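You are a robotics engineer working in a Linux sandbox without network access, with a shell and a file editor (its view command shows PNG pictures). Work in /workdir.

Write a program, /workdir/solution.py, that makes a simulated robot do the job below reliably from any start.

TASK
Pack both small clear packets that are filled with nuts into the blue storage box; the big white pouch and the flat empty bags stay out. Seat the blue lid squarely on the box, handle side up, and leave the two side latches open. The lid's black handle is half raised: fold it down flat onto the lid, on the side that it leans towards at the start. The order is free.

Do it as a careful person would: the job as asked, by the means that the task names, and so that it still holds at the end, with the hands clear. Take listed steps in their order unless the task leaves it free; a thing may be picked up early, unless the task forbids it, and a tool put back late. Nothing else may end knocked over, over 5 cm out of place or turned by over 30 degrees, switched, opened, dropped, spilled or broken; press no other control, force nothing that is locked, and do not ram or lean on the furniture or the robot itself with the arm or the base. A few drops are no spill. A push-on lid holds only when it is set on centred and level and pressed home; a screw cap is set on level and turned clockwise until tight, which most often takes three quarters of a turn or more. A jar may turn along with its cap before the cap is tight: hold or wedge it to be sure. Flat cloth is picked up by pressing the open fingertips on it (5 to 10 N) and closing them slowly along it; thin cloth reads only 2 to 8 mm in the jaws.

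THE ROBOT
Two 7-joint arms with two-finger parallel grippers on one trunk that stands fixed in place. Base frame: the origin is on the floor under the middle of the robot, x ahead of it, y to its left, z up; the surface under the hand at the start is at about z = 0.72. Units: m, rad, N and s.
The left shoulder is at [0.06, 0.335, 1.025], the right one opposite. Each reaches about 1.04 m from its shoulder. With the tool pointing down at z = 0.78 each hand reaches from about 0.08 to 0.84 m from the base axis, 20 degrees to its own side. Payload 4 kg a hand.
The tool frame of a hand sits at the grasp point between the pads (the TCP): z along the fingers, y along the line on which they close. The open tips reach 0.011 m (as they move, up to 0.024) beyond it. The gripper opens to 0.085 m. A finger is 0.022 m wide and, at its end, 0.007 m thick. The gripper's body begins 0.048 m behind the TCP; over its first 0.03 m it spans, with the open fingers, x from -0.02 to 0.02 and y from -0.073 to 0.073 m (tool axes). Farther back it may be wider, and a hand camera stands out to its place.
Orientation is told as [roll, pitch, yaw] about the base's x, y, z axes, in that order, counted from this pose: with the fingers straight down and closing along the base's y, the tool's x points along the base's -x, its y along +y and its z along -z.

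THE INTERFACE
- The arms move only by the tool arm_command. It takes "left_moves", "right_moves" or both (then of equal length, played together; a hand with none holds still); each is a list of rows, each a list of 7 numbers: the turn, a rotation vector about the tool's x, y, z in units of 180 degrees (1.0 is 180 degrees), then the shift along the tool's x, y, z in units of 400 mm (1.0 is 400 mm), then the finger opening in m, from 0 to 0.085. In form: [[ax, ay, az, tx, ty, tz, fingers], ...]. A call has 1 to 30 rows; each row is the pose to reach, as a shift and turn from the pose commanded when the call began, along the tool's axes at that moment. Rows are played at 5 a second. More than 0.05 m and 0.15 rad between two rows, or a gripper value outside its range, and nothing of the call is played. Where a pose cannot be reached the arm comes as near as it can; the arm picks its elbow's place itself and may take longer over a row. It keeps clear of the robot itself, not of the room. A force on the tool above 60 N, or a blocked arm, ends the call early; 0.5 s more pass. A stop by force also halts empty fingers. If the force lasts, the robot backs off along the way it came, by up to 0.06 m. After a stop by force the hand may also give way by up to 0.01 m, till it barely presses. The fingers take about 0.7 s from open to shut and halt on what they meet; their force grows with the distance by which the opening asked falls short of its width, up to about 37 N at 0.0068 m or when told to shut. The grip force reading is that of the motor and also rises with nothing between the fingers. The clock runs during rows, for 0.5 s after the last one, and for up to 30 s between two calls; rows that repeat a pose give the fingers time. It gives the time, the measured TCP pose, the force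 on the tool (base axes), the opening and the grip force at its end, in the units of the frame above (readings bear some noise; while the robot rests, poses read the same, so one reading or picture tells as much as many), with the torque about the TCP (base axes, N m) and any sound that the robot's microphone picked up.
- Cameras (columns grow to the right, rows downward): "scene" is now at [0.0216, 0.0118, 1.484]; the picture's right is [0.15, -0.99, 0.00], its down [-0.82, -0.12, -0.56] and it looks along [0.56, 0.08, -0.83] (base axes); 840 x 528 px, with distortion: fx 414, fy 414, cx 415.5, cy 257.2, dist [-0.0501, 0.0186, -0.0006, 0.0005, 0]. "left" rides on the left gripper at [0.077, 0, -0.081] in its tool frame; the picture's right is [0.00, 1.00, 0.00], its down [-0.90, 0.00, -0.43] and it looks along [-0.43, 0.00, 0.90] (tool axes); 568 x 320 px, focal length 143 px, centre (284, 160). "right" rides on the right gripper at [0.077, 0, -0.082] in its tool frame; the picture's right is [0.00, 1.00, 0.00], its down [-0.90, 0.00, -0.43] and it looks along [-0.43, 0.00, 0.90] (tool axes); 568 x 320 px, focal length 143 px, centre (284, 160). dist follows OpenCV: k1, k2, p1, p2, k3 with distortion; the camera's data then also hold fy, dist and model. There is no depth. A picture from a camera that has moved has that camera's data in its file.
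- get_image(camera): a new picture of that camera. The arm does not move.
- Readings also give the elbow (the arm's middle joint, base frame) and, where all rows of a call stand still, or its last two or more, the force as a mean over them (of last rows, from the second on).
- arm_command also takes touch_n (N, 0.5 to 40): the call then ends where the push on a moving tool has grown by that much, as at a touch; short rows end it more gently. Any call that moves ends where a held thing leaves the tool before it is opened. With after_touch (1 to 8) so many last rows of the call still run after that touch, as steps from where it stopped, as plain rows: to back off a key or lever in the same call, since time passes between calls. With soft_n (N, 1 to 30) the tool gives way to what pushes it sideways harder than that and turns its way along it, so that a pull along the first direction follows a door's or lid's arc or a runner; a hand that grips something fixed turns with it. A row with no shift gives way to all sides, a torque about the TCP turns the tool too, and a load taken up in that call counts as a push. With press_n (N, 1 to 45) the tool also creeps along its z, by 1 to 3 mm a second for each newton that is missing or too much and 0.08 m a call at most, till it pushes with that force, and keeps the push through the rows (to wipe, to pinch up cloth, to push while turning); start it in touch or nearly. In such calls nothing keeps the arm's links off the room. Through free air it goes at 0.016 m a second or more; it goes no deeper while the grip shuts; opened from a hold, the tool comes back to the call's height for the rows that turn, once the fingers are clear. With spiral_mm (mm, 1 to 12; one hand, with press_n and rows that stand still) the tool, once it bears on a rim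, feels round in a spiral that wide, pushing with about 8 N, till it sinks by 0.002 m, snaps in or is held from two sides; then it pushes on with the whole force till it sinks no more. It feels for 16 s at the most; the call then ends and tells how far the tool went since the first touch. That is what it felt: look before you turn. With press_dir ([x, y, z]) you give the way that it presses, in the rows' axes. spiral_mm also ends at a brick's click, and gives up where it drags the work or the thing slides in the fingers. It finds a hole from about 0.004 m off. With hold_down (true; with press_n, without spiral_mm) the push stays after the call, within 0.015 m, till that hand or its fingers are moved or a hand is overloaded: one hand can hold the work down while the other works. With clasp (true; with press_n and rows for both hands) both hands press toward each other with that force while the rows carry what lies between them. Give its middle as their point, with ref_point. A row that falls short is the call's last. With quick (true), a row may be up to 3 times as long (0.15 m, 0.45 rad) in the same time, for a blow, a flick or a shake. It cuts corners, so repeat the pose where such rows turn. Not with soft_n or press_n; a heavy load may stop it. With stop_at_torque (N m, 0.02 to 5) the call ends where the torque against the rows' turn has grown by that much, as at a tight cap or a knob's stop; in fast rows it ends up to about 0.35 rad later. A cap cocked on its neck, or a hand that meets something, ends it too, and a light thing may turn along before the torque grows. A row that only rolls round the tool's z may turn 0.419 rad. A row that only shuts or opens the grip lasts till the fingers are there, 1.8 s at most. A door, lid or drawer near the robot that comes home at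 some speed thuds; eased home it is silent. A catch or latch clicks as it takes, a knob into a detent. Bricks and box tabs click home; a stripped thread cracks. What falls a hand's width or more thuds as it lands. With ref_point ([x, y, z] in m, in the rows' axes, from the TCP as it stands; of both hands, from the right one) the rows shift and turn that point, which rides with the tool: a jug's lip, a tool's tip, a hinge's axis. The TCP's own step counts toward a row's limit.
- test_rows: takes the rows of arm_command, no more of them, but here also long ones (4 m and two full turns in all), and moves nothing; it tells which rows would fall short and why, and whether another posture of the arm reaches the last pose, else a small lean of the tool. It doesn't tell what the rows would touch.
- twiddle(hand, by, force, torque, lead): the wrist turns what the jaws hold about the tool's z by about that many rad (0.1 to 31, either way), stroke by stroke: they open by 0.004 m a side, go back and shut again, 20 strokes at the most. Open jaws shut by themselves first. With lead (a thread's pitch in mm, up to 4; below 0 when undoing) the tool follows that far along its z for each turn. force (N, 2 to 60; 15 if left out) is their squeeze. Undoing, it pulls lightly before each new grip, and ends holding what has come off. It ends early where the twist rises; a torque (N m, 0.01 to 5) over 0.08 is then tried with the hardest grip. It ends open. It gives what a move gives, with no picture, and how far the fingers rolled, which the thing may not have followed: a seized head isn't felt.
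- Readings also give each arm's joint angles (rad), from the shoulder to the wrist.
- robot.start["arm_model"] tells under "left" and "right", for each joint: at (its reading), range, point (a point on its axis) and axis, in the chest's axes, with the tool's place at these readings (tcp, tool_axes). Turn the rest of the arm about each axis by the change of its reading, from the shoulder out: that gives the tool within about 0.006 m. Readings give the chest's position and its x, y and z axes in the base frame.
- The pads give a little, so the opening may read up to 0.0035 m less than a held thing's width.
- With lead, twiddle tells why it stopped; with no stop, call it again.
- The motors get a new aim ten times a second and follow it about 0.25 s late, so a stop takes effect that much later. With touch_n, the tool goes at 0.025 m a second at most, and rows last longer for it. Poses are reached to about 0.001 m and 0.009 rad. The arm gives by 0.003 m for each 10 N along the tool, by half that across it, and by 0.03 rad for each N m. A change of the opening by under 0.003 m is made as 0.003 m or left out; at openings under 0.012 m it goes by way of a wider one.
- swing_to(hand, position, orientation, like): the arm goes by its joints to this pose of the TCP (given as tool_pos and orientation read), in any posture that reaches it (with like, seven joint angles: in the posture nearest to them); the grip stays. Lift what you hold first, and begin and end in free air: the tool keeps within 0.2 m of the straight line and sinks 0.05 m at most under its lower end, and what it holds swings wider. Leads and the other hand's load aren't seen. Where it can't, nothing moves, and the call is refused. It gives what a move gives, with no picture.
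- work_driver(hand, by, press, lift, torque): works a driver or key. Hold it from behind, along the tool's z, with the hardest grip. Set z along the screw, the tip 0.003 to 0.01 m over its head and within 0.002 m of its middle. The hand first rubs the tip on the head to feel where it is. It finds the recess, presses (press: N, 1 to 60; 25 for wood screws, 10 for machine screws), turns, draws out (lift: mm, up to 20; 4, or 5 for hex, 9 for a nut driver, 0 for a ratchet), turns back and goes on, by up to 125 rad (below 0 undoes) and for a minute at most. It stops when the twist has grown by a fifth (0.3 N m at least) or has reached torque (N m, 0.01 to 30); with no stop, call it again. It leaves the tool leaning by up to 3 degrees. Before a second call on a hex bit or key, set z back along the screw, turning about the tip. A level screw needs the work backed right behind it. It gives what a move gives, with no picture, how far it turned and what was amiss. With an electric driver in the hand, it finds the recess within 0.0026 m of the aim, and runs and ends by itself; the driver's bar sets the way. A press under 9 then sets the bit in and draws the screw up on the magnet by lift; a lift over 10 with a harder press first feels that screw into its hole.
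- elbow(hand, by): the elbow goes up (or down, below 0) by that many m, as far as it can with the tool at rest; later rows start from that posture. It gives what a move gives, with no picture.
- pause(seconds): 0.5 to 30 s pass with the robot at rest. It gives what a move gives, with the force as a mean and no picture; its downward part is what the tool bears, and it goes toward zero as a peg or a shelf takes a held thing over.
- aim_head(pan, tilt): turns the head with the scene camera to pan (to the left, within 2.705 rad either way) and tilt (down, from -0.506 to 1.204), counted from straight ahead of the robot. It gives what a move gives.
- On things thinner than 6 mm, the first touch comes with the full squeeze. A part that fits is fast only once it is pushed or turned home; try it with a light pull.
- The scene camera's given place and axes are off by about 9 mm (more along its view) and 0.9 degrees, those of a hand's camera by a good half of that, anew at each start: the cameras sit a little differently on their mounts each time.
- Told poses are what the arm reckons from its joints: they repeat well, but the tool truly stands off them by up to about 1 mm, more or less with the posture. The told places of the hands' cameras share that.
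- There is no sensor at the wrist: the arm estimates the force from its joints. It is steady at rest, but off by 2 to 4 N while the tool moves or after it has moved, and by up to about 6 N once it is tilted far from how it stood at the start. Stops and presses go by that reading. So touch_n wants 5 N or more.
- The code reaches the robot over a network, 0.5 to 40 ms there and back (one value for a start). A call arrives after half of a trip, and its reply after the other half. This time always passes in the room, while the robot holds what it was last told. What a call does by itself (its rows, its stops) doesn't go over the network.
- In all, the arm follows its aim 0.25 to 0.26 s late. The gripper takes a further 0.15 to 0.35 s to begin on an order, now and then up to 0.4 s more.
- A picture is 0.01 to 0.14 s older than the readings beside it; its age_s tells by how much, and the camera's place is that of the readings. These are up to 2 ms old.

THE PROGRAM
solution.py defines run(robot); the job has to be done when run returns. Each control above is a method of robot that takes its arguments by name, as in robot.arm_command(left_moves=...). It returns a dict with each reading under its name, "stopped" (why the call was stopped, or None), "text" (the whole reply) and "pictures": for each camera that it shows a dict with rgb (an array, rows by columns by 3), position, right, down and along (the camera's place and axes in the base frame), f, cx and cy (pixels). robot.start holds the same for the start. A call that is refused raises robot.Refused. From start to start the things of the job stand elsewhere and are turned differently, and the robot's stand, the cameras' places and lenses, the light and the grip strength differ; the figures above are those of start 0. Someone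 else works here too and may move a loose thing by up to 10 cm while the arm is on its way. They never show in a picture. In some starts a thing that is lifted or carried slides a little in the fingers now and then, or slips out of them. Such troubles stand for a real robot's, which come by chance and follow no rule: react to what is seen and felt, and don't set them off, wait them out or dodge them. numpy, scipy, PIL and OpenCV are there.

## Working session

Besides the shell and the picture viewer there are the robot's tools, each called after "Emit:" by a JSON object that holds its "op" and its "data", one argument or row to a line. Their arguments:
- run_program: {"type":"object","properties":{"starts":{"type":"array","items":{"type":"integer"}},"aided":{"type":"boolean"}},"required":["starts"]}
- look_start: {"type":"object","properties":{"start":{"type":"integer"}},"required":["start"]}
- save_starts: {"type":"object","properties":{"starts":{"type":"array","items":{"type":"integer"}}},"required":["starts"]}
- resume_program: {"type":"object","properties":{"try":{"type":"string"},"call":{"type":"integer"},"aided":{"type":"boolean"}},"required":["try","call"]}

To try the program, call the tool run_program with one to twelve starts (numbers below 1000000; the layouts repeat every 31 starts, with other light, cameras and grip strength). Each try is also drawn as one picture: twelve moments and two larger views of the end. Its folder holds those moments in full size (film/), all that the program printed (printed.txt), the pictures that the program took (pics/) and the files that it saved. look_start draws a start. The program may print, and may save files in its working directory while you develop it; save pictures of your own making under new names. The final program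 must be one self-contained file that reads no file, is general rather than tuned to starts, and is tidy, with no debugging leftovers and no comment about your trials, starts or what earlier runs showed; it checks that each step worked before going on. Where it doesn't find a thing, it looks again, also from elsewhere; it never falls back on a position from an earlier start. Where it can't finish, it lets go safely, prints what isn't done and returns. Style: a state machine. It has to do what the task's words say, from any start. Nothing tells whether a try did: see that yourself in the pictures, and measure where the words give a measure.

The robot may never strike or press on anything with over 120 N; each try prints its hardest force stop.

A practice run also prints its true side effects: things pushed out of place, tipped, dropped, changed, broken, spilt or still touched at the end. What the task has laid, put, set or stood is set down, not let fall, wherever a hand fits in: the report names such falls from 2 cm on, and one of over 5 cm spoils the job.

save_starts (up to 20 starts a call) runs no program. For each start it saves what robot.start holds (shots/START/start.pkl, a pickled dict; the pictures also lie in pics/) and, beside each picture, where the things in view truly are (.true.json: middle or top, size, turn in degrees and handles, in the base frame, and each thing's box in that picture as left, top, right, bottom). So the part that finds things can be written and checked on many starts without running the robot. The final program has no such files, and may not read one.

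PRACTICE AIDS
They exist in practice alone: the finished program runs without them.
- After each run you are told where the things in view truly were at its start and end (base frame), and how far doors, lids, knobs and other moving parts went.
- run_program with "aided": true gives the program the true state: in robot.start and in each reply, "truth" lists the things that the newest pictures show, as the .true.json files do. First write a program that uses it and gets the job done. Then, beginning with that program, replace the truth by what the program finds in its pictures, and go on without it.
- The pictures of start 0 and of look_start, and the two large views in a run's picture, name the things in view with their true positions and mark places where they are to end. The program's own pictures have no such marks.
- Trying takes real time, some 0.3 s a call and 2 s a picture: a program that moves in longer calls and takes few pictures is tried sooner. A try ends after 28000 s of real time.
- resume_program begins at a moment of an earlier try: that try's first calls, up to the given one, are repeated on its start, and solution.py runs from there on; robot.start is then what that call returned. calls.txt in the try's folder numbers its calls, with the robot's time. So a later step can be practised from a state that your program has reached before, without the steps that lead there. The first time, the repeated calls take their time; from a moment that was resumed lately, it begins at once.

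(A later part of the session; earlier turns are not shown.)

```bash
cd /workdir; cat src/10_geometry.py src/20_hand.py
```

```text
import functools
import itertools
from collections import namedtuple
from enum import Enum, auto

import cv2
import numpy as np
from scipy import ndimage
from scipy.spatial.transform import Rotation

# ---------------------------------------------------------------- geometry
# A pose is a 4 x 4 matrix in the base frame.  Units: m, rad, N.

TABLE_Z = 0.72
UP = np.array([0.0, 0.0, 1.0])
TOOL_DOWN = np.diag([-1.0, 1.0, -1.0])


def unit(v):
    return np.asarray(v, float) / np.linalg.norm(v, axis=-1, keepdims=True)


def rot(vector):
    return cv2.Rodrigues(np.asarray(vector, float))[0]


def rotvec(matrix):
    return Rotation.from_matrix(matrix).as_rotvec()


def wrap(angle, period=2 * np.pi):
    return (angle + period / 2) % period - period / 2


def pose(position, axes=np.eye(3)):
    T = np.eye(4)
    T[:3, :3], T[:3, 3] = axes, position
    return T


def flat_pose(x, y, z, yaw):
    return pose([x, y, z], rot(yaw * UP))


def inverse(T):
    return pose(-T[:3, :3].T @ T[:3, 3], T[:3, :3].T)


def apply(T, points):
    return np.asarray(points, float) @ T[:3, :3].T + T[:3, 3]


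def shifted(T, shift):
    """T moved along the base's axes."""
    return pose(T[:3, 3] + shift, T[:3, :3])


def at_height(T, z):
    return shifted(T, (z - T[2, 3]) * UP)


def nudged(T, step):
    """T moved and turned along its own axes."""
    return T @ pose(step[:3], rot(step[3:]))


def yaw_of(T):
    return np.arctan2(T[1, 0], T[0, 0])


def tilt_of(T):
    return np.arccos(min(1.0, abs(T[2, 2])))


def gap(A, B):
    """Distance and angle between two poses."""
    return np.linalg.norm(A[:3, 3] - B[:3, 3]), np.linalg.norm(rotvec(A[:3, :3].T @ B[:3, :3]))


def heading(azimuth):
    return np.array([np.cos(azimuth), np.sin(azimuth)])


def tool_axes(yaw, lean=(0.0, 0.0)):
    """Fingers down, turned by yaw, then leant to point along the level vector lean (rad)."""
    return rot([lean[1], -lean[0], 0.0]) @ rot(yaw * UP) @ TOOL_DOWN


def leaning(azimuth, tilt):
    """Fingers leant towards the azimuth by tilt, with the camera on the upper side."""
    return tool_axes(azimuth + np.pi, tilt * heading(azimuth))


def yaw_and_lean(T):
    """The inverse of tool_axes."""
    z = T[:3, 2]
    lean = z[:2] / max(np.hypot(*z[:2]), 1e-9) * np.arccos(np.clip(-z[2], -1, 1))
    return yaw_of(rot([-lean[1], lean[0], 0.0]) @ T[:3, :3] @ TOOL_DOWN), lean


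def outline_distance(x, y, half_x, half_y, radius):
    """Signed distance from a rounded rectangle, negative inside."""
    a, b = np.abs(x) - half_x + radius, np.abs(y) - half_y + radius
    return np.hypot(np.maximum(a, 0), np.maximum(b, 0)) + np.minimum(np.maximum(a, b), 0) - radius


def outline(half_x, half_y, radius, z, per_side=28, per_corner=4):
    """Points round a rounded rectangle at height z, and their outward normals."""
    points, normals = [], []
    corners = [np.array([sx * (half_x - radius), sy * (half_y - radius)])
               for sx, sy in ((1, -1), (1, 1), (-1, 1), (-1, -1))]
    for side in range(4):
        a, b = corners[side], corners[(side + 1) % 4]
        spots = [(a + (b - a) * t, side) for t in np.linspace(0, 1, per_side)]
        spots += [(b, side + (k + 1) / (per_corner + 1)) for k in range(per_corner)]
        for centre, quarter in spots:
            normal = heading(quarter * np.pi / 2)
            points.append([*(centre + radius * normal), z])
            normals.append([*normal, 0.0])
    return np.array(points), np.array(normals)


# ---------------------------------------------------------------- arms

class Trouble(Exception):
    """A step did not go as planned."""


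class Hand:
    """One arm: its readings, its reach and its moves."""

    ROLL_STOP = -0.25        # roll at which the last joint has its stop
    PARK = (0.33, 0.47, 1.02)
    TRAVEL_Z = 0.95          # a hand this high clears everything on the table

    def __init__(self, rig, side):
        self.rig, self.side = rig, side
        self.sign = 1 if side == "left" else -1
        model = rig.robot.start["arm_model"][side]
        points = np.array(model["point"])
        self.shoulder = points[1] + rig.robot.start["chest position"]
        self.length = np.linalg.norm(points[3] - points[1]) + np.linalg.norm(points[5] - points[3])
        self.wrist_to_tcp = np.linalg.norm(points[5] - model["tcp"])
        self.opening = 0.085

    def reading(self, name):
        return self.rig.last[f"{self.side}_{name}"]

    @property
    def tool(self):
        turn = Rotation.from_euler("xyz", self.reading("orientation")).as_matrix()
        return pose(self.reading("tool_pos"), turn @ TOOL_DOWN)

    def wrist(self, T):
        return T[:3, 3] - self.wrist_to_tcp * T[:3, 2]

    def slack(self, T, shifts=0.0):
        """How much farther the wrist could stretch at the pose T, or at T moved by each of the shifts."""
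        return self.length - np.linalg.norm(self.wrist(T) + shifts - self.shoulder, axis=-1)

    def drawn_in(self, T):
        """T, moved level towards the shoulder if it is too far out."""
        x, y, z = self.wrist(T) - self.shoulder
        excess = np.hypot(x, y) - np.sqrt(max((self.length - 0.008) ** 2 - z * z, 0))
        return shifted(T, -max(excess, 0) * unit([x, y, 0.0]))

    def bearing(self, position):
        return np.arctan2(position[1] - self.shoulder[1], position[0] - self.shoulder[0])

    def roll(self, T):
        """The tool's turn from the wrist's stop, 0 to 2 pi; near pi the camera is on the far side."""
        bearing = self.bearing(self.wrist(T))
        return (self.sign * (yaw_and_lean(T)[0] - bearing) - self.ROLL_STOP) % (2 * np.pi)

    def roll_room(self, T):
        return np.pi - abs(self.roll(T) - np.pi)

    def turn(self, A, B):
        """The change of yaw from A to B that does not pass the wrist's stop."""
        short = wrap(yaw_and_lean(B)[0] - yaw_and_lean(A)[0])
        return short + 2 * np.pi * round((self.sign * (self.roll(B) - self.roll(A)) - short) / (2 * np.pi))

    def between(self, A, B, stride, level=False):
        """Poses from A to B; with level the hand turns about the vertical, so its load stays level."""
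        (yaw, lean_a), lean_b = yaw_and_lean(A), yaw_and_lean(B)[1]
        distance, angle = gap(A, B)
        turn = self.turn(A, B) if angle > 0.3 else wrap(yaw_and_lean(B)[0] - yaw)
        spin = turn if level else 0.0
        lean_b = rot(-spin * UP)[:2, :2] @ lean_b
        sweep = np.hypot(turn, np.linalg.norm(lean_b - lean_a))
        count = int(np.ceil(max(distance / stride, sweep / min(0.125, 5 * stride), 1)))
        return [pose(A[:3, 3] + t * (B[:3, 3] - A[:3, 3]),
                     rot(t * spin * UP) @ tool_axes(yaw + t * (turn - spin), lean_a + t * (lean_b - lean_a)))
                for t in np.arange(1, count + 1) / count]

    def route(self, goals, stride, level=False):
        ends = [self.tool] + [self.drawn_in(goal) for goal in goals]
        return [self.drawn_in(T) for A, B in zip(ends, ends[1:]) for T in self.between(A, B, stride, level)]

    def rows(self, poses):
        start = inverse(self.tool)
        return {f"{self.side}_moves": [[*(rotvec(S[:3, :3]) / np.pi).tolist(), *(S[:3, 3] / 0.4).tolist(), self.opening]
                                       for S in (start @ T for T in poses)]}

    def play(self, poses, **options):
        """Runs through the poses; returns why the arm stopped early, or None."""
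        for first in range(0, len(poses), 30):
            stopped = self.rig.call("arm_command", **self.rows(poses[first:first + 30]), **options)["stopped"]
            if stopped:
                return stopped
        return None

    def still_ahead(self, poses):
        return poses[np.argmin([gap(T, self.tool)[0] + 0.1 * gap(T, self.tool)[1] for T in poses]):]

    def go(self, *goals, stride=0.035, level=False):
        """A move through free air, which has to arrive."""
        poses = self.route(goals, stride, level)
        stopped = self.play(poses)
        if stopped and "left the tool" in stopped and self.opening > 0:    # open fingers lose nothing
            stopped = self.play(self.still_ahead(poses))
        distance, angle = gap(self.tool, poses[-1])
        if stopped or distance > 0.015 or angle > 0.06:
            raise Trouble(f"the {self.side} hand did not arrive: {stopped or 'it fell short'}")

    def travel(self, goal, **options):
        """Goes to the goal, over the things on the table unless it is close by."""
        distance, angle = gap(self.tool, goal)
        over = [at_height(T, self.TRAVEL_Z) for T in (self.tool, goal) if T[2, 3] < self.TRAVEL_Z]
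        self.go(*(over if distance > 0.025 or angle > 0.2 else []), goal, **options)

    def feel(self, *goals, force=7.0, stride=0.005):
        """A slow move that ends at a touch.  The force is an estimate, so an early touch has to recur."""
        poses, touch = self.route(goals, stride), None
        while self.play(poses, touch_n=force):
            poses = self.still_ahead(poses)[1:]
            if len(poses) * stride < 0.012 or (touch is not None and gap(touch, self.tool)[0] < 0.004):
                break
            touch = self.tool

    def grip(self, opening):
        self.opening = float(opening)
        self.rig.call("arm_command", **{f"{self.side}_moves": [[0.0] * 6 + [self.opening]] * 2})
        return self.reading("grip_width")

    def park(self):
        position = np.array(self.PARK) * [1, self.sign, 1]
        goal = pose(position, tool_axes(self.bearing(position) + self.sign * 2.0))
        if gap(self.tool, goal)[0] > 0.02:
            self.travel(goal)


class Rig:
    """The robot, with its newest readings."""

    def __init__(self, robot):
        self.robot, self.last = robot, robot.start
        self.hands = [Hand(self, "left"), Hand(self, "right")]
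        self.balance = {camera: white_balance(data["rgb"]) for camera, data in robot.start["pictures"].items()}

    def call(self, name, **arguments):
        try:
            reply = getattr(self.robot, name)(**arguments)
        except self.robot.Refused as refusal:
            raise Trouble(f"{name} was refused: {refusal}")
        if "left_tool_pos" in reply:
            self.last = reply
        return reply

    def picture(self, camera):
        return Picture(camera, self.call("get_image", camera=camera)["pictures"][camera], self.balance[camera])
```

```bash
cd /workdir; cat src/60_scene.py src/70_job.py
```

```text
# ---------------------------------------------------------------- keeping track

class Scene:
    """What is known of box, lid and handle.  The lid's +y is the side to which the handle leant at first."""

    TABLE = ((0.66, 0.0), (0.44, 0.55))    # middle and half size of the area that is searched
    SHAPES = {"box": BOX, "lid": LID}
    STANDING = {"box": [0.03, 0.03, 0.001, 0.002, 0.002, 0.2], "lid": [0.03, 0.03, 0.002, 0.012, 0.012, 0.2]}
    PERCHED = [0.03, 0.03, 0.03, 0.15, 0.15, 0.2]

    def __init__(self, rig):
        self.rig, self.tracker = rig, Tracker()
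        self.known = set()
        self.handle = None

    @property
    def box(self):
        return self.tracker.poses["box"]

    @property
    def lid(self):
        return self.tracker.poses["lid"]

    def picture(self, camera):
        return self.tracker.aim(self.rig.picture(camera))

    def look_at(self, hand, point, roll=np.pi, lean=0.0, distance=0.12):
        """A picture from the hand's camera, with the point near its middle and clear of the fingers."""
        bearing = hand.bearing(point)

        def view(tilt):
            axes = tool_axes(bearing + hand.sign * (roll + hand.ROLL_STOP), max(tilt, lean) * heading(bearing))
            T = pose(point - axes @ [0.03, 0.0, distance], axes)
            return at_height(T, max(T[2, 3], point[2] + 0.75 * distance, 0.89))

        hand.travel(least_tilt(hand, view, 0.02))
        return self.picture(hand.side)

    def overviews(self):
        """Pictures of the table, each from another place."""
        for hand in self.rig.hands:
            hand.park()
        yield self.picture("scene")
        for hand in self.rig.hands:
            for x in (0.5, 0.8):
                yield self.look_at(hand, np.array([x, 0.15 * hand.sign, TABLE_Z]), distance=0.26)
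            hand.park()

    def plausible(self, fit):
        """An outline alone could be the box's rim, so the lid also has to show its handle."""
        return fit.support > 0.45 and (fit.name == "box" or handle_angle([fit.picture], fit.place)[1] > 0.15)

    def candidates(self, picture, name, area):
        """Groups of fits, the likelier places first."""
        shape, old = self.SHAPES[name], self.tracker.poses[name]
        levels = [(TABLE_Z, self.STANDING[name])]
        if name == "lid":
            levels += [(TABLE_Z + height, self.PERCHED) for height in (SEAT_HEIGHT, 0.04, 0.08)]
        if name in self.known:
            spread = self.PERCHED if old[2, 3] > TABLE_Z + 0.01 else self.STANDING[name]
            still = self.tracker.fit(picture, name, shape, reach=0.02)
            nudge = self.tracker.fit(picture, name, shape, old, spread, reach=0.02)
            yield [nudge if nudge.support > still.support + 0.08 else still]
        for z, spread in levels:
            guesses = [guess @ flat_pose(0, 0, 0, np.pi * (abs(wrap(yaw_of(guess) - yaw_of(old))) > np.pi / 2))
                       for guess in search_blue(picture, shape, z, *area)]
            yield [self.tracker.fit(picture, name, shape, guess, spread, reach=0.02) for guess in guesses]

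    def locate(self, picture, name, area=None):
        """Finds box or lid in a picture, by default near its last place; returns whether it was found."""
        best = None
        for fits in self.candidates(picture, name, area or (self.tracker.poses[name][:2, 3], (0.14, 0.14))):
            for fit in sorted(fits, key=lambda fit: -fit.support):
                if fit.support > (best.support + 0.08 if best else 0) and self.plausible(fit):
                    best = fit
            if best and best.support > 0.7:
                break
        if best is None:
            return False
        if name == "lid" and name not in self.known and handle_angle([picture], best.place)[0] > np.pi / 2:
            best = self.tracker.fit(picture, name, LID, best.place @ flat_pose(0, 0, 0, np.pi), self.STANDING[name])
        self.tracker.accept(best)
        self.known.add(name)
        if name == "lid":
            self.handle = handle_angle([picture], self.lid)[0]
        return True

    def update(self, picture, name):
        """Finds a thing again; returns how far its rim has moved."""
        before = self.tracker.poses[name]
        if not self.locate(picture, name):
            raise Trouble(f"the {name} is not where it was")
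        distance, angle = gap(before, self.tracker.poses[name])
        return distance + 0.12 * angle

    def top(self, name):
        return apply(self.tracker.poses[name], [0, 0, self.SHAPES[name].sizes[0][3]])

    def inspect(self, hand, name):
        """Measures box or lid from three sides, which also shows how the hand's camera sits."""
        pictures = []
        for roll, lean in ((2.0, 0.0), (np.pi, 0.85), (3.9, 0.0)):
            pictures.append(self.look_at(hand, self.top(name), roll, lean, 0.12 + 0.03 * lean))
            self.update(pictures[-1], name)
        if name == "lid":
            self.handle = handle_angle([self.tracker.aim(picture) for picture in pictures], self.lid)[0]

    def measure_held_lid(self, hand, held, cameras):
        """The lid's pose in the tool's frame, measured afresh."""
        self.tracker.expect("lid", hand.tool @ held, [0.008, 0.008, 0.008, 0.1, 0.1, 0.05])
        for camera in cameras:
            fit = self.tracker.fit(self.picture(camera), "lid", LID, reach=0.02 if camera == hand.side else 0.0)
            if fit.support > 0.3:
                self.tracker.accept(fit)
            elif camera == hand.side:
                raise Trouble("the lid is not in the hand as it should be")
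        return inverse(hand.tool) @ self.lid

    def lid_up(self):
        """Whether the lid lies as high as only the box can hold it."""
        return self.lid[2, 3] > TABLE_Z + 0.08

    def lid_seated(self):
        """Whether the lid's foot is below the box's rim all round, which it is only when it sits square."""
        return np.abs(apply(self.lid, LID.rings[-1])[:, 2] - TABLE_Z - SEAT_HEIGHT).max() < 0.004


# ---------------------------------------------------------------- the job

class State(Enum):
    SURVEY = auto()
    MEASURE_BOX = auto()
    PICK_PACKET = auto()
    PACK_PACKET = auto()
    CHECK_BOX = auto()
    PICK_LID = auto()
    REST_LID = auto()
    SEAT_LID = auto()
    CHECK_LID = auto()
    FOLD_HANDLE = auto()
    RECOVER = auto()
    GIVE_UP = auto()
    DONE = auto()


Load = namedtuple("Load", "name hand held origin")    # origin: the tool's pose when it took the thing


class Job:
    """The state machine: each state is a method that returns the next state."""

    PACKETS = 2
    SURE = 0.7                     # score from which a sighting is a packet beyond doubt
    MAX_FALL = 0.046
    CARRY_Z = TABLE_Z + 0.18       # of the lid's foot
    FLAT = np.radians(7)
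    MAX_TROUBLES = 4
    MAX_STEPS = 90

    def __init__(self, robot):
        self.rig = Rig(robot)
        self.scene = Scene(self.rig)
        self.load = self.packet = self.lid_target = self.overview = None
        self.dead_ends = []
        self.packed = self.troubles = self.folds = 0
        self.box_measured = self.taken = self.lid_rested = self.seated = False

    def run(self):
        state = State.SURVEY
        self.rig.call("aim_head", pan=0.0, tilt=0.85)
        for step in itertools.count():
            try:
                state = getattr(self, state.name.lower())()
            except Trouble as trouble:
                print(f"{state.name}: {trouble}")
                self.troubles += 1
                state = State.RECOVER
            if state is State.DONE:
                return
            if self.troubles > self.MAX_TROUBLES or step > self.MAX_STEPS:
                state = State.GIVE_UP

    @property
    def box_hand(self):
        """The hand that is nearer to the box."""
        return min(self.rig.hands, key=lambda hand: np.linalg.norm(self.scene.box[:3, 3] - hand.shoulder))

    def use(self, hand):
        """Takes the other hand out of the way."""
        for other in self.rig.hands:
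            if other is not hand:
                other.park()

    def loose_packets(self, picture, z, area, least_score):
        """Packets outside the box, the nearest to it first; a place where none was found counts for less."""
        found = []
        for place, score in find_packets(picture, z, *area):
            score -= 0.15 * sum(gap(place, other)[0] < 0.03 for other in self.dead_ends)
            distance = outline_distance(*apply(inverse(self.scene.box), place[:3, 3])[:2], *BOX_FOOT)
            if score > least_score and distance > 0:
                found.append((distance + (score < self.SURE), place))
        return [place for _, place in sorted(found, key=lambda entry: entry[0])]

    def survey(self):
        """Finds the things, from other places if need be, and picks the next piece of work."""
        scene, missing, packets = self.scene, {"box", "lid"}, []
        all_packed = self.packed >= self.PACKETS
        for picture in scene.overviews():
            if picture.camera == "scene":
                self.overview = picture
            if "lid" in missing and scene.locate(picture, "lid", scene.TABLE):
                missing -= {"lid", "box"} if scene.lid_up() else {"lid"}
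            before = scene.box
            if "box" in missing and scene.locate(picture, "box", scene.TABLE):
                missing.remove("box")
                self.box_measured &= gap(before, scene.box)[0] < 0.003
            packets = packets or self.loose_packets(picture, TABLE_Z + 0.02, scene.TABLE, self.SURE if all_packed else 0.55)
            if not missing and (packets or all_packed or not self.box_measured):
                break
        if missing:
            raise Trouble(f"the {' and the '.join(sorted(missing))} cannot be found")
        if scene.lid_up():
            return State.CHECK_LID
        if not self.box_measured:
            return State.MEASURE_BOX
        if packets:
            self.packet = packets[0]
            return State.PICK_PACKET
        if all_packed:
            return State.PICK_LID
        if self.taken:
            return State.CHECK_BOX
        raise Trouble("a packet cannot be found")

    def measure_box(self):
        self.use(self.box_hand)
        self.box_hand.opening = WIDE
        self.scene.inspect(self.box_hand, "box")
        self.box_measured = True
        return State.SURVEY

    # -- the packets

    @property
    def packet_floor(self):
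        """The height on which the next packet will lie."""
        return TABLE_Z + BOX_FLOOR + 0.012 * min(self.packed, 1)

    def packet_grip(self, hand, tub):
        """Grips the packet as near its middle as still lets the hand set it down in the box."""
        packet, box = at_height(self.packet, TABLE_Z + PACKET_HALF[2] - 0.003), self.scene.box
        for offset in (0.006, 0.02, 0.032):
            grip = plan_packet_grip(hand, packet, box, tub, offset)
            held = inverse(grip) @ packet
            if plan_release(hand, box, held, self.packet_floor)[0] < 0.015:
                break
        return grip, held

    @staticmethod
    def holds_packet(hand):
        return hand.reading("grip_width") > 0.0015

    def pick_packet(self):
        hand, spot = self.box_hand, self.packet[:2, 3]
        tub, score = find_tub(self.overview, spot)
        tub = tub if score > 0.38 else None
        in_tub = tub is not None and outline_distance(*apply(inverse(tub), self.packet[:3, 3])[:2], *TUB_RIM) < 0
        self.use(hand)
        hand.opening = PACKET_OPENING
        hand.travel(shifted(self.packet_grip(hand, tub)[0], 0.085 * UP))
        seen = self.loose_packets(self.scene.picture(hand.side), TABLE_Z + (0.025 if in_tub else 0.01), (spot, (0.03, 0.03)), 0.35)
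        if not seen:
            self.dead_ends.append(self.packet)
            raise Trouble("the packet is not where it was")
        self.packet = seen[0]
        grip, held = self.packet_grip(hand, tub)
        hand.travel(shifted(grip, 0.085 * UP))
        hand.go(shifted(grip, 0.06 * UP))
        growth = (tip_reach(0.0) - tip_reach(PACKET_OPENING)) * grip[:3, 2]    # of the fingers as they shut
        hand.feel(shifted(grip, growth - 0.003 * UP))
        height = hand.tool[2, 3] - growth[2] - grip[2, 3]
        if height > 0.03:
            raise Trouble("the hand met something above the packet")
        hand.go(shifted(grip, (max(height, 0) + 0.002) * UP))
        hand.grip(0.0)
        self.load, self.taken = Load("packet", hand, held, hand.tool), True
        hand.go(shifted(hand.tool, 0.04 * UP), stride=0.01)
        hand.go(at_height(hand.tool, hand.TRAVEL_Z), stride=0.025)
        if not self.holds_packet(hand):
            raise Trouble("the packet did not come along")
        return State.PACK_PACKET

    def packet_release(self):
        fall, release = plan_release(self.load.hand, self.scene.box, self.load.held, self.packet_floor)
        if fall > self.MAX_FALL:
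            raise Trouble("the hand cannot reach down into the box")
        return release

    def pack_packet(self):
        hand, scene = self.load.hand, self.scene
        scene.update(scene.look_at(hand, scene.top("box")), "box")
        if not self.holds_packet(hand):
            raise Trouble("the packet was lost on the way")
        release = self.packet_release()
        hand.go(at_height(release, hand.TRAVEL_Z), at_height(release, hand.TRAVEL_Z - 0.03))
        hand.feel(release)
        if hand.tool[2, 3] > release[2, 3] + 0.015:
            raise Trouble("the way into the box was not free")
        hand.grip(PACKET_RELEASE)
        self.load = None
        hand.go(shifted(hand.tool, 0.03 * UP), stride=0.01)
        hand.go(at_height(hand.tool, hand.TRAVEL_Z))
        return State.CHECK_BOX

    def check_box(self):
        """Counts the packet that was taken last as packed, if nuts are to be seen in the box."""
        hand, scene = self.box_hand, self.scene
        hand.opening = WIDE
        picture = scene.look_at(hand, scene.top("box"))
        scene.update(picture, "box")
        if nuts_in_box(picture, scene.box) < 0.01:
            raise Trouble("no packet is to be seen in the box")
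        self.packed += 1
        self.taken = False
        return State.SURVEY

    # -- the lid

    def lid_plan(self, hands):
        """Straight onto the box where one grip suits both ends, else by way of a rest on the table."""
        lid, angle, box = self.scene.lid, self.scene.handle, self.scene.box
        direct = plan_lid_grip(hands, lid, angle, box, [] if self.scene.lid_up() else seats_on(box))
        if direct.cost < (np.inf if self.lid_rested else 0.6):
            return direct
        plans = [direct._replace(cost=direct.cost + 0.5)]
        for seat in seats_on(box):
            rest = flat_pose(*bare_spot(self.overview), TABLE_Z, yaw_of(seat))
            first = plan_lid_grip(hands, lid, angle, box, [rest])
            second = plan_lid_grip(self.rig.hands, rest, angle, box, [seat])
            plans.append(first._replace(cost=max(first.cost, second.cost) + 0.3 * min(first.cost, second.cost)))
        best = min(plans, key=lambda plan: plan.cost)
        if np.isinf(best.cost):
            raise Trouble("the lid's handle is out of reach")
        return best

    def holds_lid(self, hand):
        return 0.005 < hand.reading("grip_width") < 0.016

    def pick_lid(self):
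        scene = self.scene
        hand = self.lid_plan(self.rig.hands).hand
        self.use(hand)
        hand.opening = WIDE
        scene.inspect(hand, "lid")
        hand.opening = HANDLE_OPENING
        for _ in range(3):
            plan, angle = self.lid_plan([hand]), scene.handle
            hand.travel(nudged(scene.lid @ inverse(plan.held), [0, 0, -0.06, 0, 0, 0]))
            if scene.update(scene.picture(hand.side), "lid") < 0.008:
                scene.handle = angle
                break
        grip = scene.lid @ inverse(plan.held)
        hand.go(nudged(grip, [0, 0, -0.035, 0, 0, 0]))
        hand.feel(grip)
        if gap(hand.tool, grip)[0] > 0.005:
            raise Trouble("the hand met something on its way to the handle")
        hand.grip(0.0)
        if not self.holds_lid(hand):
            raise Trouble("the handle is not between the fingers")
        self.load, self.lid_target = Load("lid", hand, inverse(hand.tool) @ scene.lid, hand.tool), plan.target
        self.seated = False
        clear = shifted(hand.tool, 0.03 * UP + way_out(scene.lid, scene.box))
        hand.go(shifted(hand.tool, 0.03 * UP), clear, stride=0.01)
        hand.go(shifted(clear, max(self.CARRY_Z - scene.lid[2, 3] - 0.03, 0) * UP), stride=0.02)
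        self.measure_load([hand.side])
        return State.SEAT_LID if plan.target[2, 3] > TABLE_Z + 0.05 else State.REST_LID

    def measure_load(self, cameras):
        if not self.holds_lid(self.load.hand):
            raise Trouble("the lid slipped out of the fingers")
        self.load = self.load._replace(held=self.scene.measure_held_lid(self.load.hand, self.load.held, cameras))

    def holding_at(self, place, height=0.0):
        """The tool's pose that holds the lid so high above a place."""
        return shifted(place, height * UP) @ inverse(self.load.held)

    def carry_lid(self, place):
        hand = self.load.hand
        hand.go(self.holding_at(at_height(place, self.CARRY_Z)), stride=0.024, level=True)
        self.measure_load([hand.side])

    def release_lid(self):
        hand = self.load.hand
        self.scene.tracker.expect("lid", hand.tool @ self.load.held, [0.005, 0.005, 0.005, 0.03, 0.03, 0.03])
        hand.grip(HANDLE_OPENING)
        self.load = None
        hand.go(nudged(hand.tool, [0, 0, -0.05, 0, 0, 0]), stride=0.015)

    def rest_lid(self):
        """Sets the lid on the table, turned like the box, where the other grip can take it."""
        hand = self.load.hand
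        self.carry_lid(self.lid_target)
        hand.go(self.holding_at(self.lid_target, 0.06), stride=0.02)
        hand.feel(self.holding_at(self.lid_target, -0.001))
        if (hand.tool @ self.load.held)[2, 3] > TABLE_Z + 0.015:
            raise Trouble("something is in the way where the lid should rest")
        self.release_lid()
        self.lid_rested = True
        return State.SURVEY

    def seat_lid(self):
        hand, seat, hover = self.load.hand, self.lid_target, 0.018
        self.lid_rested = False
        self.carry_lid(seat)
        for _ in range(4):
            hand.go(self.holding_at(seat, hover), stride=0.01)
            self.measure_load([hand.side, "scene"])
            seat = min(seats_on(self.scene.box), key=lambda place: gap(place, seat)[1])
            distance, angle = gap(self.scene.lid, shifted(seat, hover * UP))
            if distance < 0.0015 and angle < 0.012:
                break
        hand.feel(self.holding_at(seat, hover), self.holding_at(seat, -0.002), stride=0.003)
        self.measure_load([hand.side])
        if not self.scene.lid_seated():
            self.box_measured = False
            raise Trouble("the lid did not go down over the rim")
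        self.release_lid()
        return State.CHECK_LID

    def check_lid(self):
        hand = self.box_hand
        self.use(hand)
        hand.opening = WIDE
        self.scene.tracker.expect("lid", self.scene.lid, [0.005, 0.005, 0.005, 0.03, 0.03, 0.03])
        self.scene.inspect(hand, "lid")
        self.seated = self.scene.lid_seated()
        if not self.seated:
            return State.PICK_LID
        if self.scene.handle > self.FLAT:
            return State.FOLD_HANDLE
        hand.park()
        return State.DONE

    def fold_handle(self):
        """Shut fingertips press the bar down along its arc; each new try presses a little deeper."""
        hand, lid = self.box_hand, self.scene.lid
        bars = apply(lid, handle_point(np.linspace(self.scene.handle, 0, 8))) + BAR_RADIUS * UP
        bearing = hand.bearing(bars[-1])
        farthest = max(bars, key=lambda bar: np.linalg.norm(bar[:2] - hand.shoulder[:2]))
        axes = least_tilt(hand, lambda tilt: fingertips_on(farthest + 0.01 * UP, bearing, tilt))[:3, :3]
        arc = [fingertips_on(bar, bearing, np.arccos(-axes[2, 2])) for bar in bars]
        hand.grip(0.0)
        hand.travel(shifted(arc[0], 0.02 * UP))
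        self.folds += 1
        hand.feel(*arc, shifted(arc[-1], -0.003 * self.folds * UP), force=min(15.0 * self.folds, 40.0))
        hand.go(shifted(hand.tool, 0.04 * UP), stride=0.015)
        return State.CHECK_LID

    # -- trouble

    def let_go(self):
        """Sets what is still held back where it was taken, and opens the hands."""
        load = self.load
        if load:
            hand = load.hand
            if load.name == "lid" and self.holds_lid(hand):
                hand.go(at_height(hand.tool, max(hand.tool[2, 3], hand.TRAVEL_Z)), stride=0.02)
                hand.go(at_height(load.origin, hand.TRAVEL_Z), stride=0.024, level=True)
                hand.feel(load.origin)
                self.release_lid()
            elif load.name == "packet":
                hand.go(at_height(hand.tool, hand.TRAVEL_Z))
                if self.holds_packet(hand):
                    hand.travel(shifted(load.origin, 0.04 * UP))
                    hand.feel(load.origin)
                    hand.grip(WIDE)
            self.load = None

    def recover(self):
        self.let_go()
        return State.SURVEY

    def give_up(self):
        try:
            self.let_go()
            for hand in self.rig.hands:
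                hand.park()
        except Trouble as trouble:
            print(f"GIVE_UP: {trouble}")
        undone = [f"{self.PACKETS - self.packed} packet(s) not packed"] * (self.packed < self.PACKETS)
        undone += ["lid not seated"] * (not self.seated) + ["handle not folded"]
        print("Not done:", ", ".join(undone))
        return State.DONE


def run(robot):
    Job(robot).run()
```

```bash
cd /workdir; cat src/30_vision.py src/35_handle.py src/40_packets.py
```

```text
# ---------------------------------------------------------------- seeing

def white_balance(rgb):
    """Gains that make the commonest light colour of a picture grey."""
    colours = rgb[::2, ::2].reshape(-1, 3).astype(float)
    light = colours.mean(1)
    cast = np.log(colours[(light > np.percentile(light, 60)) & (colours.max(1) < 240)] + 1)
    cast -= cast.mean(1, keepdims=True)
    middle = np.median(cast, axis=0)
    for radius in (0.15, 0.08, 0.05):
        near = np.linalg.norm(cast - middle, axis=1) < radius
        middle = np.median(cast[near], axis=0) if near.any() else middle
    return np.exp(-np.clip(middle, -0.15, 0.15))


class Picture:
    """One camera picture; view is the camera's pose, as well as it is known."""

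    def __init__(self, camera, data, balance):
        self.camera = camera
        self.rgb = (data["rgb"] * balance).astype(np.float32)
        axes = np.column_stack([data["right"], data["down"], data["along"]])
        self.told = self.view = pose(data["position"], Rotation.from_matrix(axes).as_matrix())
        self.focal = np.array([data["f"], data.get("fy", data["f"])], float)
        self.centre = np.array([data["cx"], data["cy"]], float) - 0.5
        self.distortion = data.get("dist", np.zeros(5))

    def pixels(self, points):
        """Pixels of points in the camera's frame; those out of view are marked far outside."""
        depth = np.maximum(points[..., 2], 1e-3)
        x, y = points[..., 0] / depth, points[..., 1] / depth
        k1, k2, p1, p2, k3 = self.distortion
        r2 = np.minimum(x * x + y * y, 9.0)
        gain = 1 + r2 * (k1 + r2 * (k2 + r2 * k3))
        uv = np.stack([x * gain + 2 * p1 * x * y + p2 * (r2 + 2 * x * x),
                       y * gain + 2 * p2 * x * y + p1 * (r2 + 2 * y * y)], -1) * self.focal + self.centre
        return np.where(r2[..., None] < 9.0, uv, -1000.0)

    def project(self, points):
        return self.pixels(apply(inverse(self.view), points))

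    def contains(self, uv, border=2):
        height, width = self.rgb.shape[:2]
        return np.all((uv >= border) & (uv <= np.array([width, height]) - 1 - border), axis=-1)

    def colours(self, uv):
        """Colours at a two-dimensional array of pixels; black outside the picture."""
        return cv2.remap(self.rgb, uv.astype(np.float32), None, cv2.INTER_LINEAR)

    def from_above(self, grid, z):
        """The picture laid on the level plane z at the grid's points, and where it covers that plane."""
        uv = self.project(np.dstack([grid, np.full(grid.shape[:2], z)]))
        return self.colours(uv), self.contains(uv)


def plane_grid(centre, half, cell):
    """Points (x, y) round centre; rows run along x and columns along y."""
    axes = [c + cell * np.arange(-round(h / cell), round(h / cell) + 1) for c, h in zip(centre, half)]
    return np.dstack(np.meshgrid(*axes, indexing="ij"))


def blueness(rgb):
    """0 for what is not the blue plastic, 1 for what is."""
    r, g, b = rgb[..., 0], rgb[..., 1], rgb[..., 2]
    return np.clip(((2 * b - r - g) / (2 * b + r + g + 24) - 0.04) / 0.07, 0, 1)


def peaks(score, count, apart):
    """Indices of the highest separate peaks of an array."""
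    tops = np.argwhere(score == ndimage.maximum_filter(score, apart))
    return [tuple(i) for i in tops[np.argsort(-score[tuple(tops.T)])[:count]]]


class Shape:
    """A blue thing as a stack of rounded rectangles (half x, half y, radius, z), the top one first."""

    def __init__(self, *sizes, skip=0.0):
        """The outline is not used within skip of the middle of the short sides."""
        self.sizes = sizes
        top, normals = outline(*sizes[0])
        plain = np.abs(top[:, 1]) >= skip
        self.rings, self.normals = np.array([outline(*size)[0][plain] for size in sizes]), normals[plain]

    def silhouette(self, eye):
        """Points on the outline as seen from eye (own frame), with their outward normals."""
        rays = self.rings - eye
        outermost = np.argmax(np.arctan2(np.sum(rays * self.normals, -1), -rays[..., 2]), axis=0)
        return self.rings[outermost, np.arange(len(outermost))], self.normals


# Box and lid have their origin in the middle of their foot, and x along their long sides.
BOX_HEIGHT = 0.12
BOX_RIM = (0.1185, 0.0995, 0.0256)
BOX_FOOT = (0.0952, 0.0762, 0.016)
LID_HEIGHT = 0.016
LID_RIM = (0.124, 0.105, 0.0263)
LID_TOP = (0.1228, 0.1041, 0.026)
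BOX = Shape((*BOX_RIM, BOX_HEIGHT), (*BOX_RIM, BOX_HEIGHT - 0.0065), (*BOX_FOOT, 0.0), skip=0.04)
LID = Shape((*LID_TOP, LID_HEIGHT), (*LID_RIM, 0.0))


def blue_edges(picture, uv, outward, reach):
    """How far along outward (pixels) the blue ends near each point; NaN where no such edge is."""
    along = outward[:, None, ::-1] * [-1, 1]

    def profile(steps):
        lines = uv[:, None] + steps[..., None] * outward[:, None]
        return np.mean([picture.colours(lines + k * along) for k in (-1, 0, 1)], axis=0)

    steps = np.arange(-reach - 3, reach + 4.51, 0.5)
    blue = blueness(profile(steps[None]))
    drop = np.minimum(blue[:, :-15], blue[:, 3:-12]) - np.maximum(blue[:, 15:], blue[:, 12:-3])
    best = np.argmax(drop - 0.3 * np.abs(blue[:, 7:-8] - 0.5) - 0.1 * np.abs(steps[6:-9]) / reach, axis=1)
    offset = steps[best + 6]
    for _ in range(2):
        window = profile(offset[:, None] + np.arange(-2, 2.01, 0.5))
        chroma = 2 * window[..., 2] - window[..., 0] - window[..., 1]
        share = (chroma - chroma[:, -1:]) / np.maximum(chroma[:, :1] - chroma[:, -1:], 1)
        offset = offset + 0.5 * (np.clip(share, 0, 1).sum(1) - 4.5)
    found = (drop[np.arange(len(uv)), best] > 0.55) & picture.contains(uv + offset[:, None] * outward, 5)
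    return np.where(found, offset, np.nan)


Fit = namedtuple("Fit", "picture name place mount covariance support")


class Tracker:
    """Kalman filter over the cameras' mounting errors and the poses of box and lid."""

    SLOTS = {name: slice(6 * i, 6 * i + 6) for i, name in enumerate(("left", "right", "scene", "box", "lid"))}

    def __init__(self):
        hand, head = [0.0035, 0.0035, 0.005] + [0.005] * 3, [0.005, 0.005, 0.009] + [0.01] * 3
        self.poses = {name: np.eye(4) for name in self.SLOTS}
        self.covariance = np.diag(np.square(hand + hand + head + [1.0] * 12))

    def aim(self, picture):
        picture.view = picture.told @ self.poses[picture.camera]
        return picture

    def fit(self, picture, name, shape, guess=None, spread=None, reach=0.012):
        """Fits a shape's outline.  With guess and spread, what was known of its pose is dropped."""
        thing, camera = self.SLOTS[name], self.SLOTS[picture.camera]
        prior = np.zeros((37, 37))
        prior[:30, :30] = self.covariance
        prior[30:, 30:] = np.diag(np.square([0.0005] * 3 + [0.001] * 3 + [0.3]))    # this picture's own errors
        if guess is None:
            guess = self.poses[name]
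        else:
            prior[thing, :] = prior[:, thing] = 0
            prior[thing, thing] = np.diag(np.square(spread))
        information, state = np.linalg.inv(prior), np.zeros(37)
        pixel = np.linalg.norm(guess[:3, 3] - picture.told[:3, 3]) / picture.focal[0]
        widest = int(np.clip(reach / pixel, 3, 24))
        for window in [widest] * 2 + [max(3, widest // 2)] * 2 + [max(3, widest // 4), 3, 2, 2]:
            view = nudged(nudged(picture.told @ self.poses[picture.camera], state[camera]), state[30:36])
            seen = inverse(view) @ nudged(guess, state[thing])
            own, normals = shape.silhouette(inverse(seen)[:3, 3])
            points = apply(seen, own)
            uv = picture.pixels(points)
            along = picture.pixels(apply(seen, own + 0.001 * np.cross(UP, normals))) - uv
            outward = unit(along[:, ::-1] * [-1, 1] + 1e-9)
            offset = blue_edges(picture, uv, outward, window) - state[36]
            used = np.isfinite(offset)
            by_point = np.stack([np.sum((picture.pixels(points + 1e-4 * axis) - uv) * outward, -1) / 1e-4
                                 for axis in np.eye(3)], -1)[used]
            by_own = by_point @ seen[:3, :3]
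            J = np.zeros((used.sum(), 37))
            J[:, thing] = np.hstack([by_own, np.cross(own[used], by_own)])
            J[:, camera] = J[:, 30:36] = -np.hstack([by_point, np.cross(points[used], by_point)])
            J[:, 36] = 1
            miss, step = offset[used], np.zeros(37)
            for _ in range(3):
                weight = 1 / (1 + ((miss - J @ step) / (0.3 * window)) ** 2) ** 2
                normal = information + (J.T * weight) @ J
                step = np.linalg.solve(normal, (J.T * weight) @ miss - information @ state)
            state += step
        support = np.sum(np.abs(miss - J @ step) < 0.8) / len(shape.normals)
        return Fit(picture, name, nudged(guess, state[thing]), state[:30], np.linalg.inv(normal)[:30, :30], support)

    def expect(self, name, place, spread):
        """Sets what is known of a thing's pose."""
        thing = self.SLOTS[name]
        self.poses[name] = place
        self.covariance[thing, :] = self.covariance[:, thing] = 0
        self.covariance[thing, thing] = np.diag(np.square(spread))

    def accept(self, fit):
        for name, slot in self.SLOTS.items():
            self.poses[name] = nudged(self.poses[name], fit.mount[slot])
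        self.poses[fit.name], self.covariance = fit.place, fit.covariance
        self.aim(fit.picture)


def search_blue(picture, shape, base_z, centre, half, count=4):
    """Likely poses of a level shape whose foot is at base_z, from how its rings lie on the blue."""
    cell = 0.005
    grid = plane_grid(centre, np.add(half, 0.17), cell)
    patch = plane_grid((0, 0), (0.17, 0.17), cell)
    yaws = np.arange(0, np.pi, np.pi / 30)
    score = np.zeros((len(yaws), *grid.shape[:2]), np.float32)
    for *size, z in (shape.sizes[0], shape.sizes[-1]):
        colours, covered = picture.from_above(grid, base_z + z)
        other = ((1 - blueness(colours)) * covered).astype(np.float32)
        blue = covered.astype(np.float32) - other
        for k, yaw in enumerate(yaws):
            local = patch @ rot(yaw * UP)[:2, :2]
            distance = outline_distance(local[..., 0], local[..., 1], *size)
            inner, outer = (distance > -0.025) & (distance < 0), (distance > 0) & (distance < 0.015)
            score[k] += cv2.filter2D(blue - other, -1, (inner / inner.sum()).astype(np.float32))
            score[k] -= cv2.filter2D(blue, -1, (outer / outer.sum()).astype(np.float32))
    score[:, np.any(np.abs(grid - centre) > half, axis=-1)] = -9
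    return [flat_pose(*grid[i, j], base_z, yaws[k]) for k, i, j in peaks(score, count, 7)]


HANDLE_RADIUS = 0.037      # from the hinge, which runs along the lid's x, to the bar
BAR_RADIUS = 0.0055


def handle_point(angle, x=0.0, radius=HANDLE_RADIUS):
    """A point of the handle in the lid's frame; at angle 0 the handle lies flat towards +y."""
    return np.stack(np.broadcast_arrays(x, radius * np.cos(angle), LID_HEIGHT + radius * np.sin(angle)), -1)


def handle_angle(pictures, lid):
    """The angle at which the handle best covers a grey line on the blue lid, and how clear that line is."""
    x = np.linspace(-0.062, 0.062, 41)
    angles = np.radians(np.arange(-8.0, 189.0))
    line = apply(lid, handle_point(angles[:, None], x, np.interp(np.abs(x), [0.047, 0.066], [HANDLE_RADIUS, 0.014])))
    score = np.zeros(len(angles))
    for picture in pictures:
        across = unit(np.cross(np.gradient(line, axis=1), line - picture.view[:3, 3]))

        def tint(*offsets):
            rgb = np.mean([picture.colours(picture.project(line + offset * across)) for offset in offsets], axis=0)
            return np.maximum(rgb[..., 2] - rgb[..., 0], 0) / (rgb[..., 2] + rgb[..., 0] + 24)

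        flanks = np.minimum(tint(-0.011, -0.008), tint(0.008, 0.011))
        ridge = np.maximum(flanks - tint(-0.004, -0.002, 0.0, 0.002, 0.004), 0)
        score += ridge.mean(1) / (np.median(flanks) + 0.05) / len(pictures)
    best = np.argmax(ndimage.gaussian_filter1d(score, 2.0))
    return angles[best], score[best]


PACKET_HALF = np.array([0.0475, 0.0325, 0.01])    # a packet's x runs along its length
TUB_HEIGHT = 0.055
TUB_RIM = (0.0855, 0.0595, 0.018)

Sighting = namedtuple("Sighting", "place score")


def ramp(value, low, high):
    return np.clip((value - low) / (high - low), 0, 1)


def nuts_and_film(colours, cell, dark):
    """Per pixel, 0 to 1: is it a nut behind film, is it bare film.  dark is the table's level."""
    r, g, b = np.moveaxis(cv2.GaussianBlur(colours, (0, 0), 0.0015 / cell), -1, 0)
    pale = ramp(np.minimum(g, b) / dark, 1.5, 2.0)
    yellow = cv2.morphologyEx(np.maximum(g - b, 0), cv2.MORPH_TOPHAT, np.ones((round(0.06 / cell) | 1,) * 2))
    nuts = ramp(yellow / (b + 10), 0.05, 0.12) * ramp((r - g) / (b + 10), 0.02, 0.06)
    vivid = ramp((g - b) / (b + 10), 0.45, 0.6)    # print, not nuts behind milky film
    return pale * nuts * (1 - vivid) - vivid, pale * ramp(np.abs(r - b) / (b + 10), 0.2, 0.12)


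def mean_over(image, inside, outside=None):
    """For each place of the masks on the image: the mean under one, less the mean under the other."""
    kernel = inside / inside.sum() - (0 if outside is None else outside / outside.sum())
    return cv2.filter2D(image, -1, kernel.astype(np.float32))


def sides(local, half, corner):
    """For each side of a rectangle, the distance outward from it; infinite beyond the side's ends."""
    for axis, sign in itertools.product((0, 1), (-1, 1)):
        yield np.where(np.abs(local[..., 1 - axis]) < half[1 - axis] - corner, sign * local[..., axis] - half[axis], np.inf)


def best_places(rate, size, grid, z, allowed, turns):
    """Slides and turns a template over the grid; rate(local) scores it at every point for one turn."""
    cell = grid[1, 0, 0] - grid[0, 0, 0]
    patch = plane_grid((0, 0), (size, size), cell)
    yaws = np.arange(turns) * np.pi / turns
    score = np.array([rate(patch @ rot(yaw * UP)[:2, :2]) * allowed for yaw in yaws])
    best = score.max(0)
    return [Sighting(flat_pose(*grid[i, j], z, yaws[np.argmax(score[:, i, j])]), best[i, j])
            for i, j in peaks(best, 4, round(0.08 / cell))]


def find_packets(picture, z, centre, half, cell=0.002):
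    """Packets near the level z, best first: pale patches of a packet's size with nuts in their middle."""
    grid = plane_grid(centre, np.add(half, 0.08), cell)
    colours, covered = picture.from_above(grid, z)
    if not covered.any():
        return []
    darkest = cv2.medianBlur(colours, 3).min(-1)
    nuts, film = nuts_and_film(colours, cell, np.percentile(darkest[covered], 30) + 3)
    pale = np.log(darkest + 10)

    def rate(local):
        edges = np.mean([np.tanh(mean_over(pale, (out < 0) & (out > -0.012), (out > 0) & (out < 0.007)) / 0.3)
                         for out in sides(local, PACKET_HALF - 0.002, 0.001)], axis=0)
        depth = -outline_distance(local[..., 0], local[..., 1], *PACKET_HALF[:2], 0.0)
        filled = mean_over(nuts, depth > 0.01) - mean_over(np.abs(nuts), (depth < 0.003) & (depth > -0.008))
        margin = mean_over(film, (depth > 0) & (depth < 0.012))
        return edges * np.tanh(np.maximum(filled, 0) / 0.15) * ramp(margin, 0.1, 0.45)

    return best_places(rate, 0.06, grid, z, covered & np.all(np.abs(grid - centre) <= half, axis=-1), 24)


def find_tub(picture, centre, half=0.25, cell=0.002):
    """The clear tub's best place near centre, from the light line of its rim."""
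    grid = plane_grid(centre, (half + 0.11, half + 0.11), cell)
    colours, covered = picture.from_above(grid, TABLE_Z + TUB_HEIGHT)
    pale = cv2.GaussianBlur(np.log(colours.min(-1) + 10), (0, 0), 0.001 / cell)
    line = ramp(cv2.morphologyEx(pale, cv2.MORPH_TOPHAT, cv2.getStructuringElement(cv2.MORPH_ELLIPSE, (7, 7))), 0.03, 0.12)

    def rate(local):
        out = outline_distance(local[..., 0], local[..., 1], *TUB_RIM)
        return mean_over(line, (out < 0) & (out > -0.004), (np.abs(out + 0.002) > 0.004) & (np.abs(out + 0.002) < 0.008))

    return best_places(rate, 0.11, grid, TABLE_Z, covered & np.all(np.abs(grid - centre) <= half, axis=-1), 90)[0]


def nuts_in_box(picture, box, cell=0.003):
    """The area of nuts that shows in the box, as a share of a packet's area."""
    grid = plane_grid((0, 0), BOX_FOOT[:2], cell)
    colours = picture.colours(picture.project(apply(box, np.dstack([grid, np.full(grid.shape[:2], 0.02)]))))
    nuts = nuts_and_film(colours, cell, np.percentile(colours.min(-1), 20) + 3)[0]
    return np.maximum(nuts, 0).sum() * cell ** 2 / (4 * PACKET_HALF[0] * PACKET_HALF[1])


def bare_spot(picture):
    """The middle of a clear patch of table, as wide as the lid and close to both arms."""
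    cell, middle = 0.005, np.array([0.42, -0.04])
    grid = plane_grid(middle, (0.26, 0.4), cell)
    colours, covered = picture.from_above(grid, TABLE_Z)
    shade = np.log(cv2.medianBlur(colours, 5) + 10)
    bare = covered & (np.abs(shade - np.median(shade[covered], axis=0)).max(-1) < 0.4)
    disc = np.linalg.norm(plane_grid((0, 0), (0.17, 0.17), cell), axis=-1) < 0.165
    score = cv2.filter2D(bare.astype(np.float32), -1, (disc / disc.sum()).astype(np.float32))
    score -= np.linalg.norm((grid - middle) * [1.0, 0.4], axis=-1)
    return grid[np.unravel_index(np.argmax(score), score.shape)]
```

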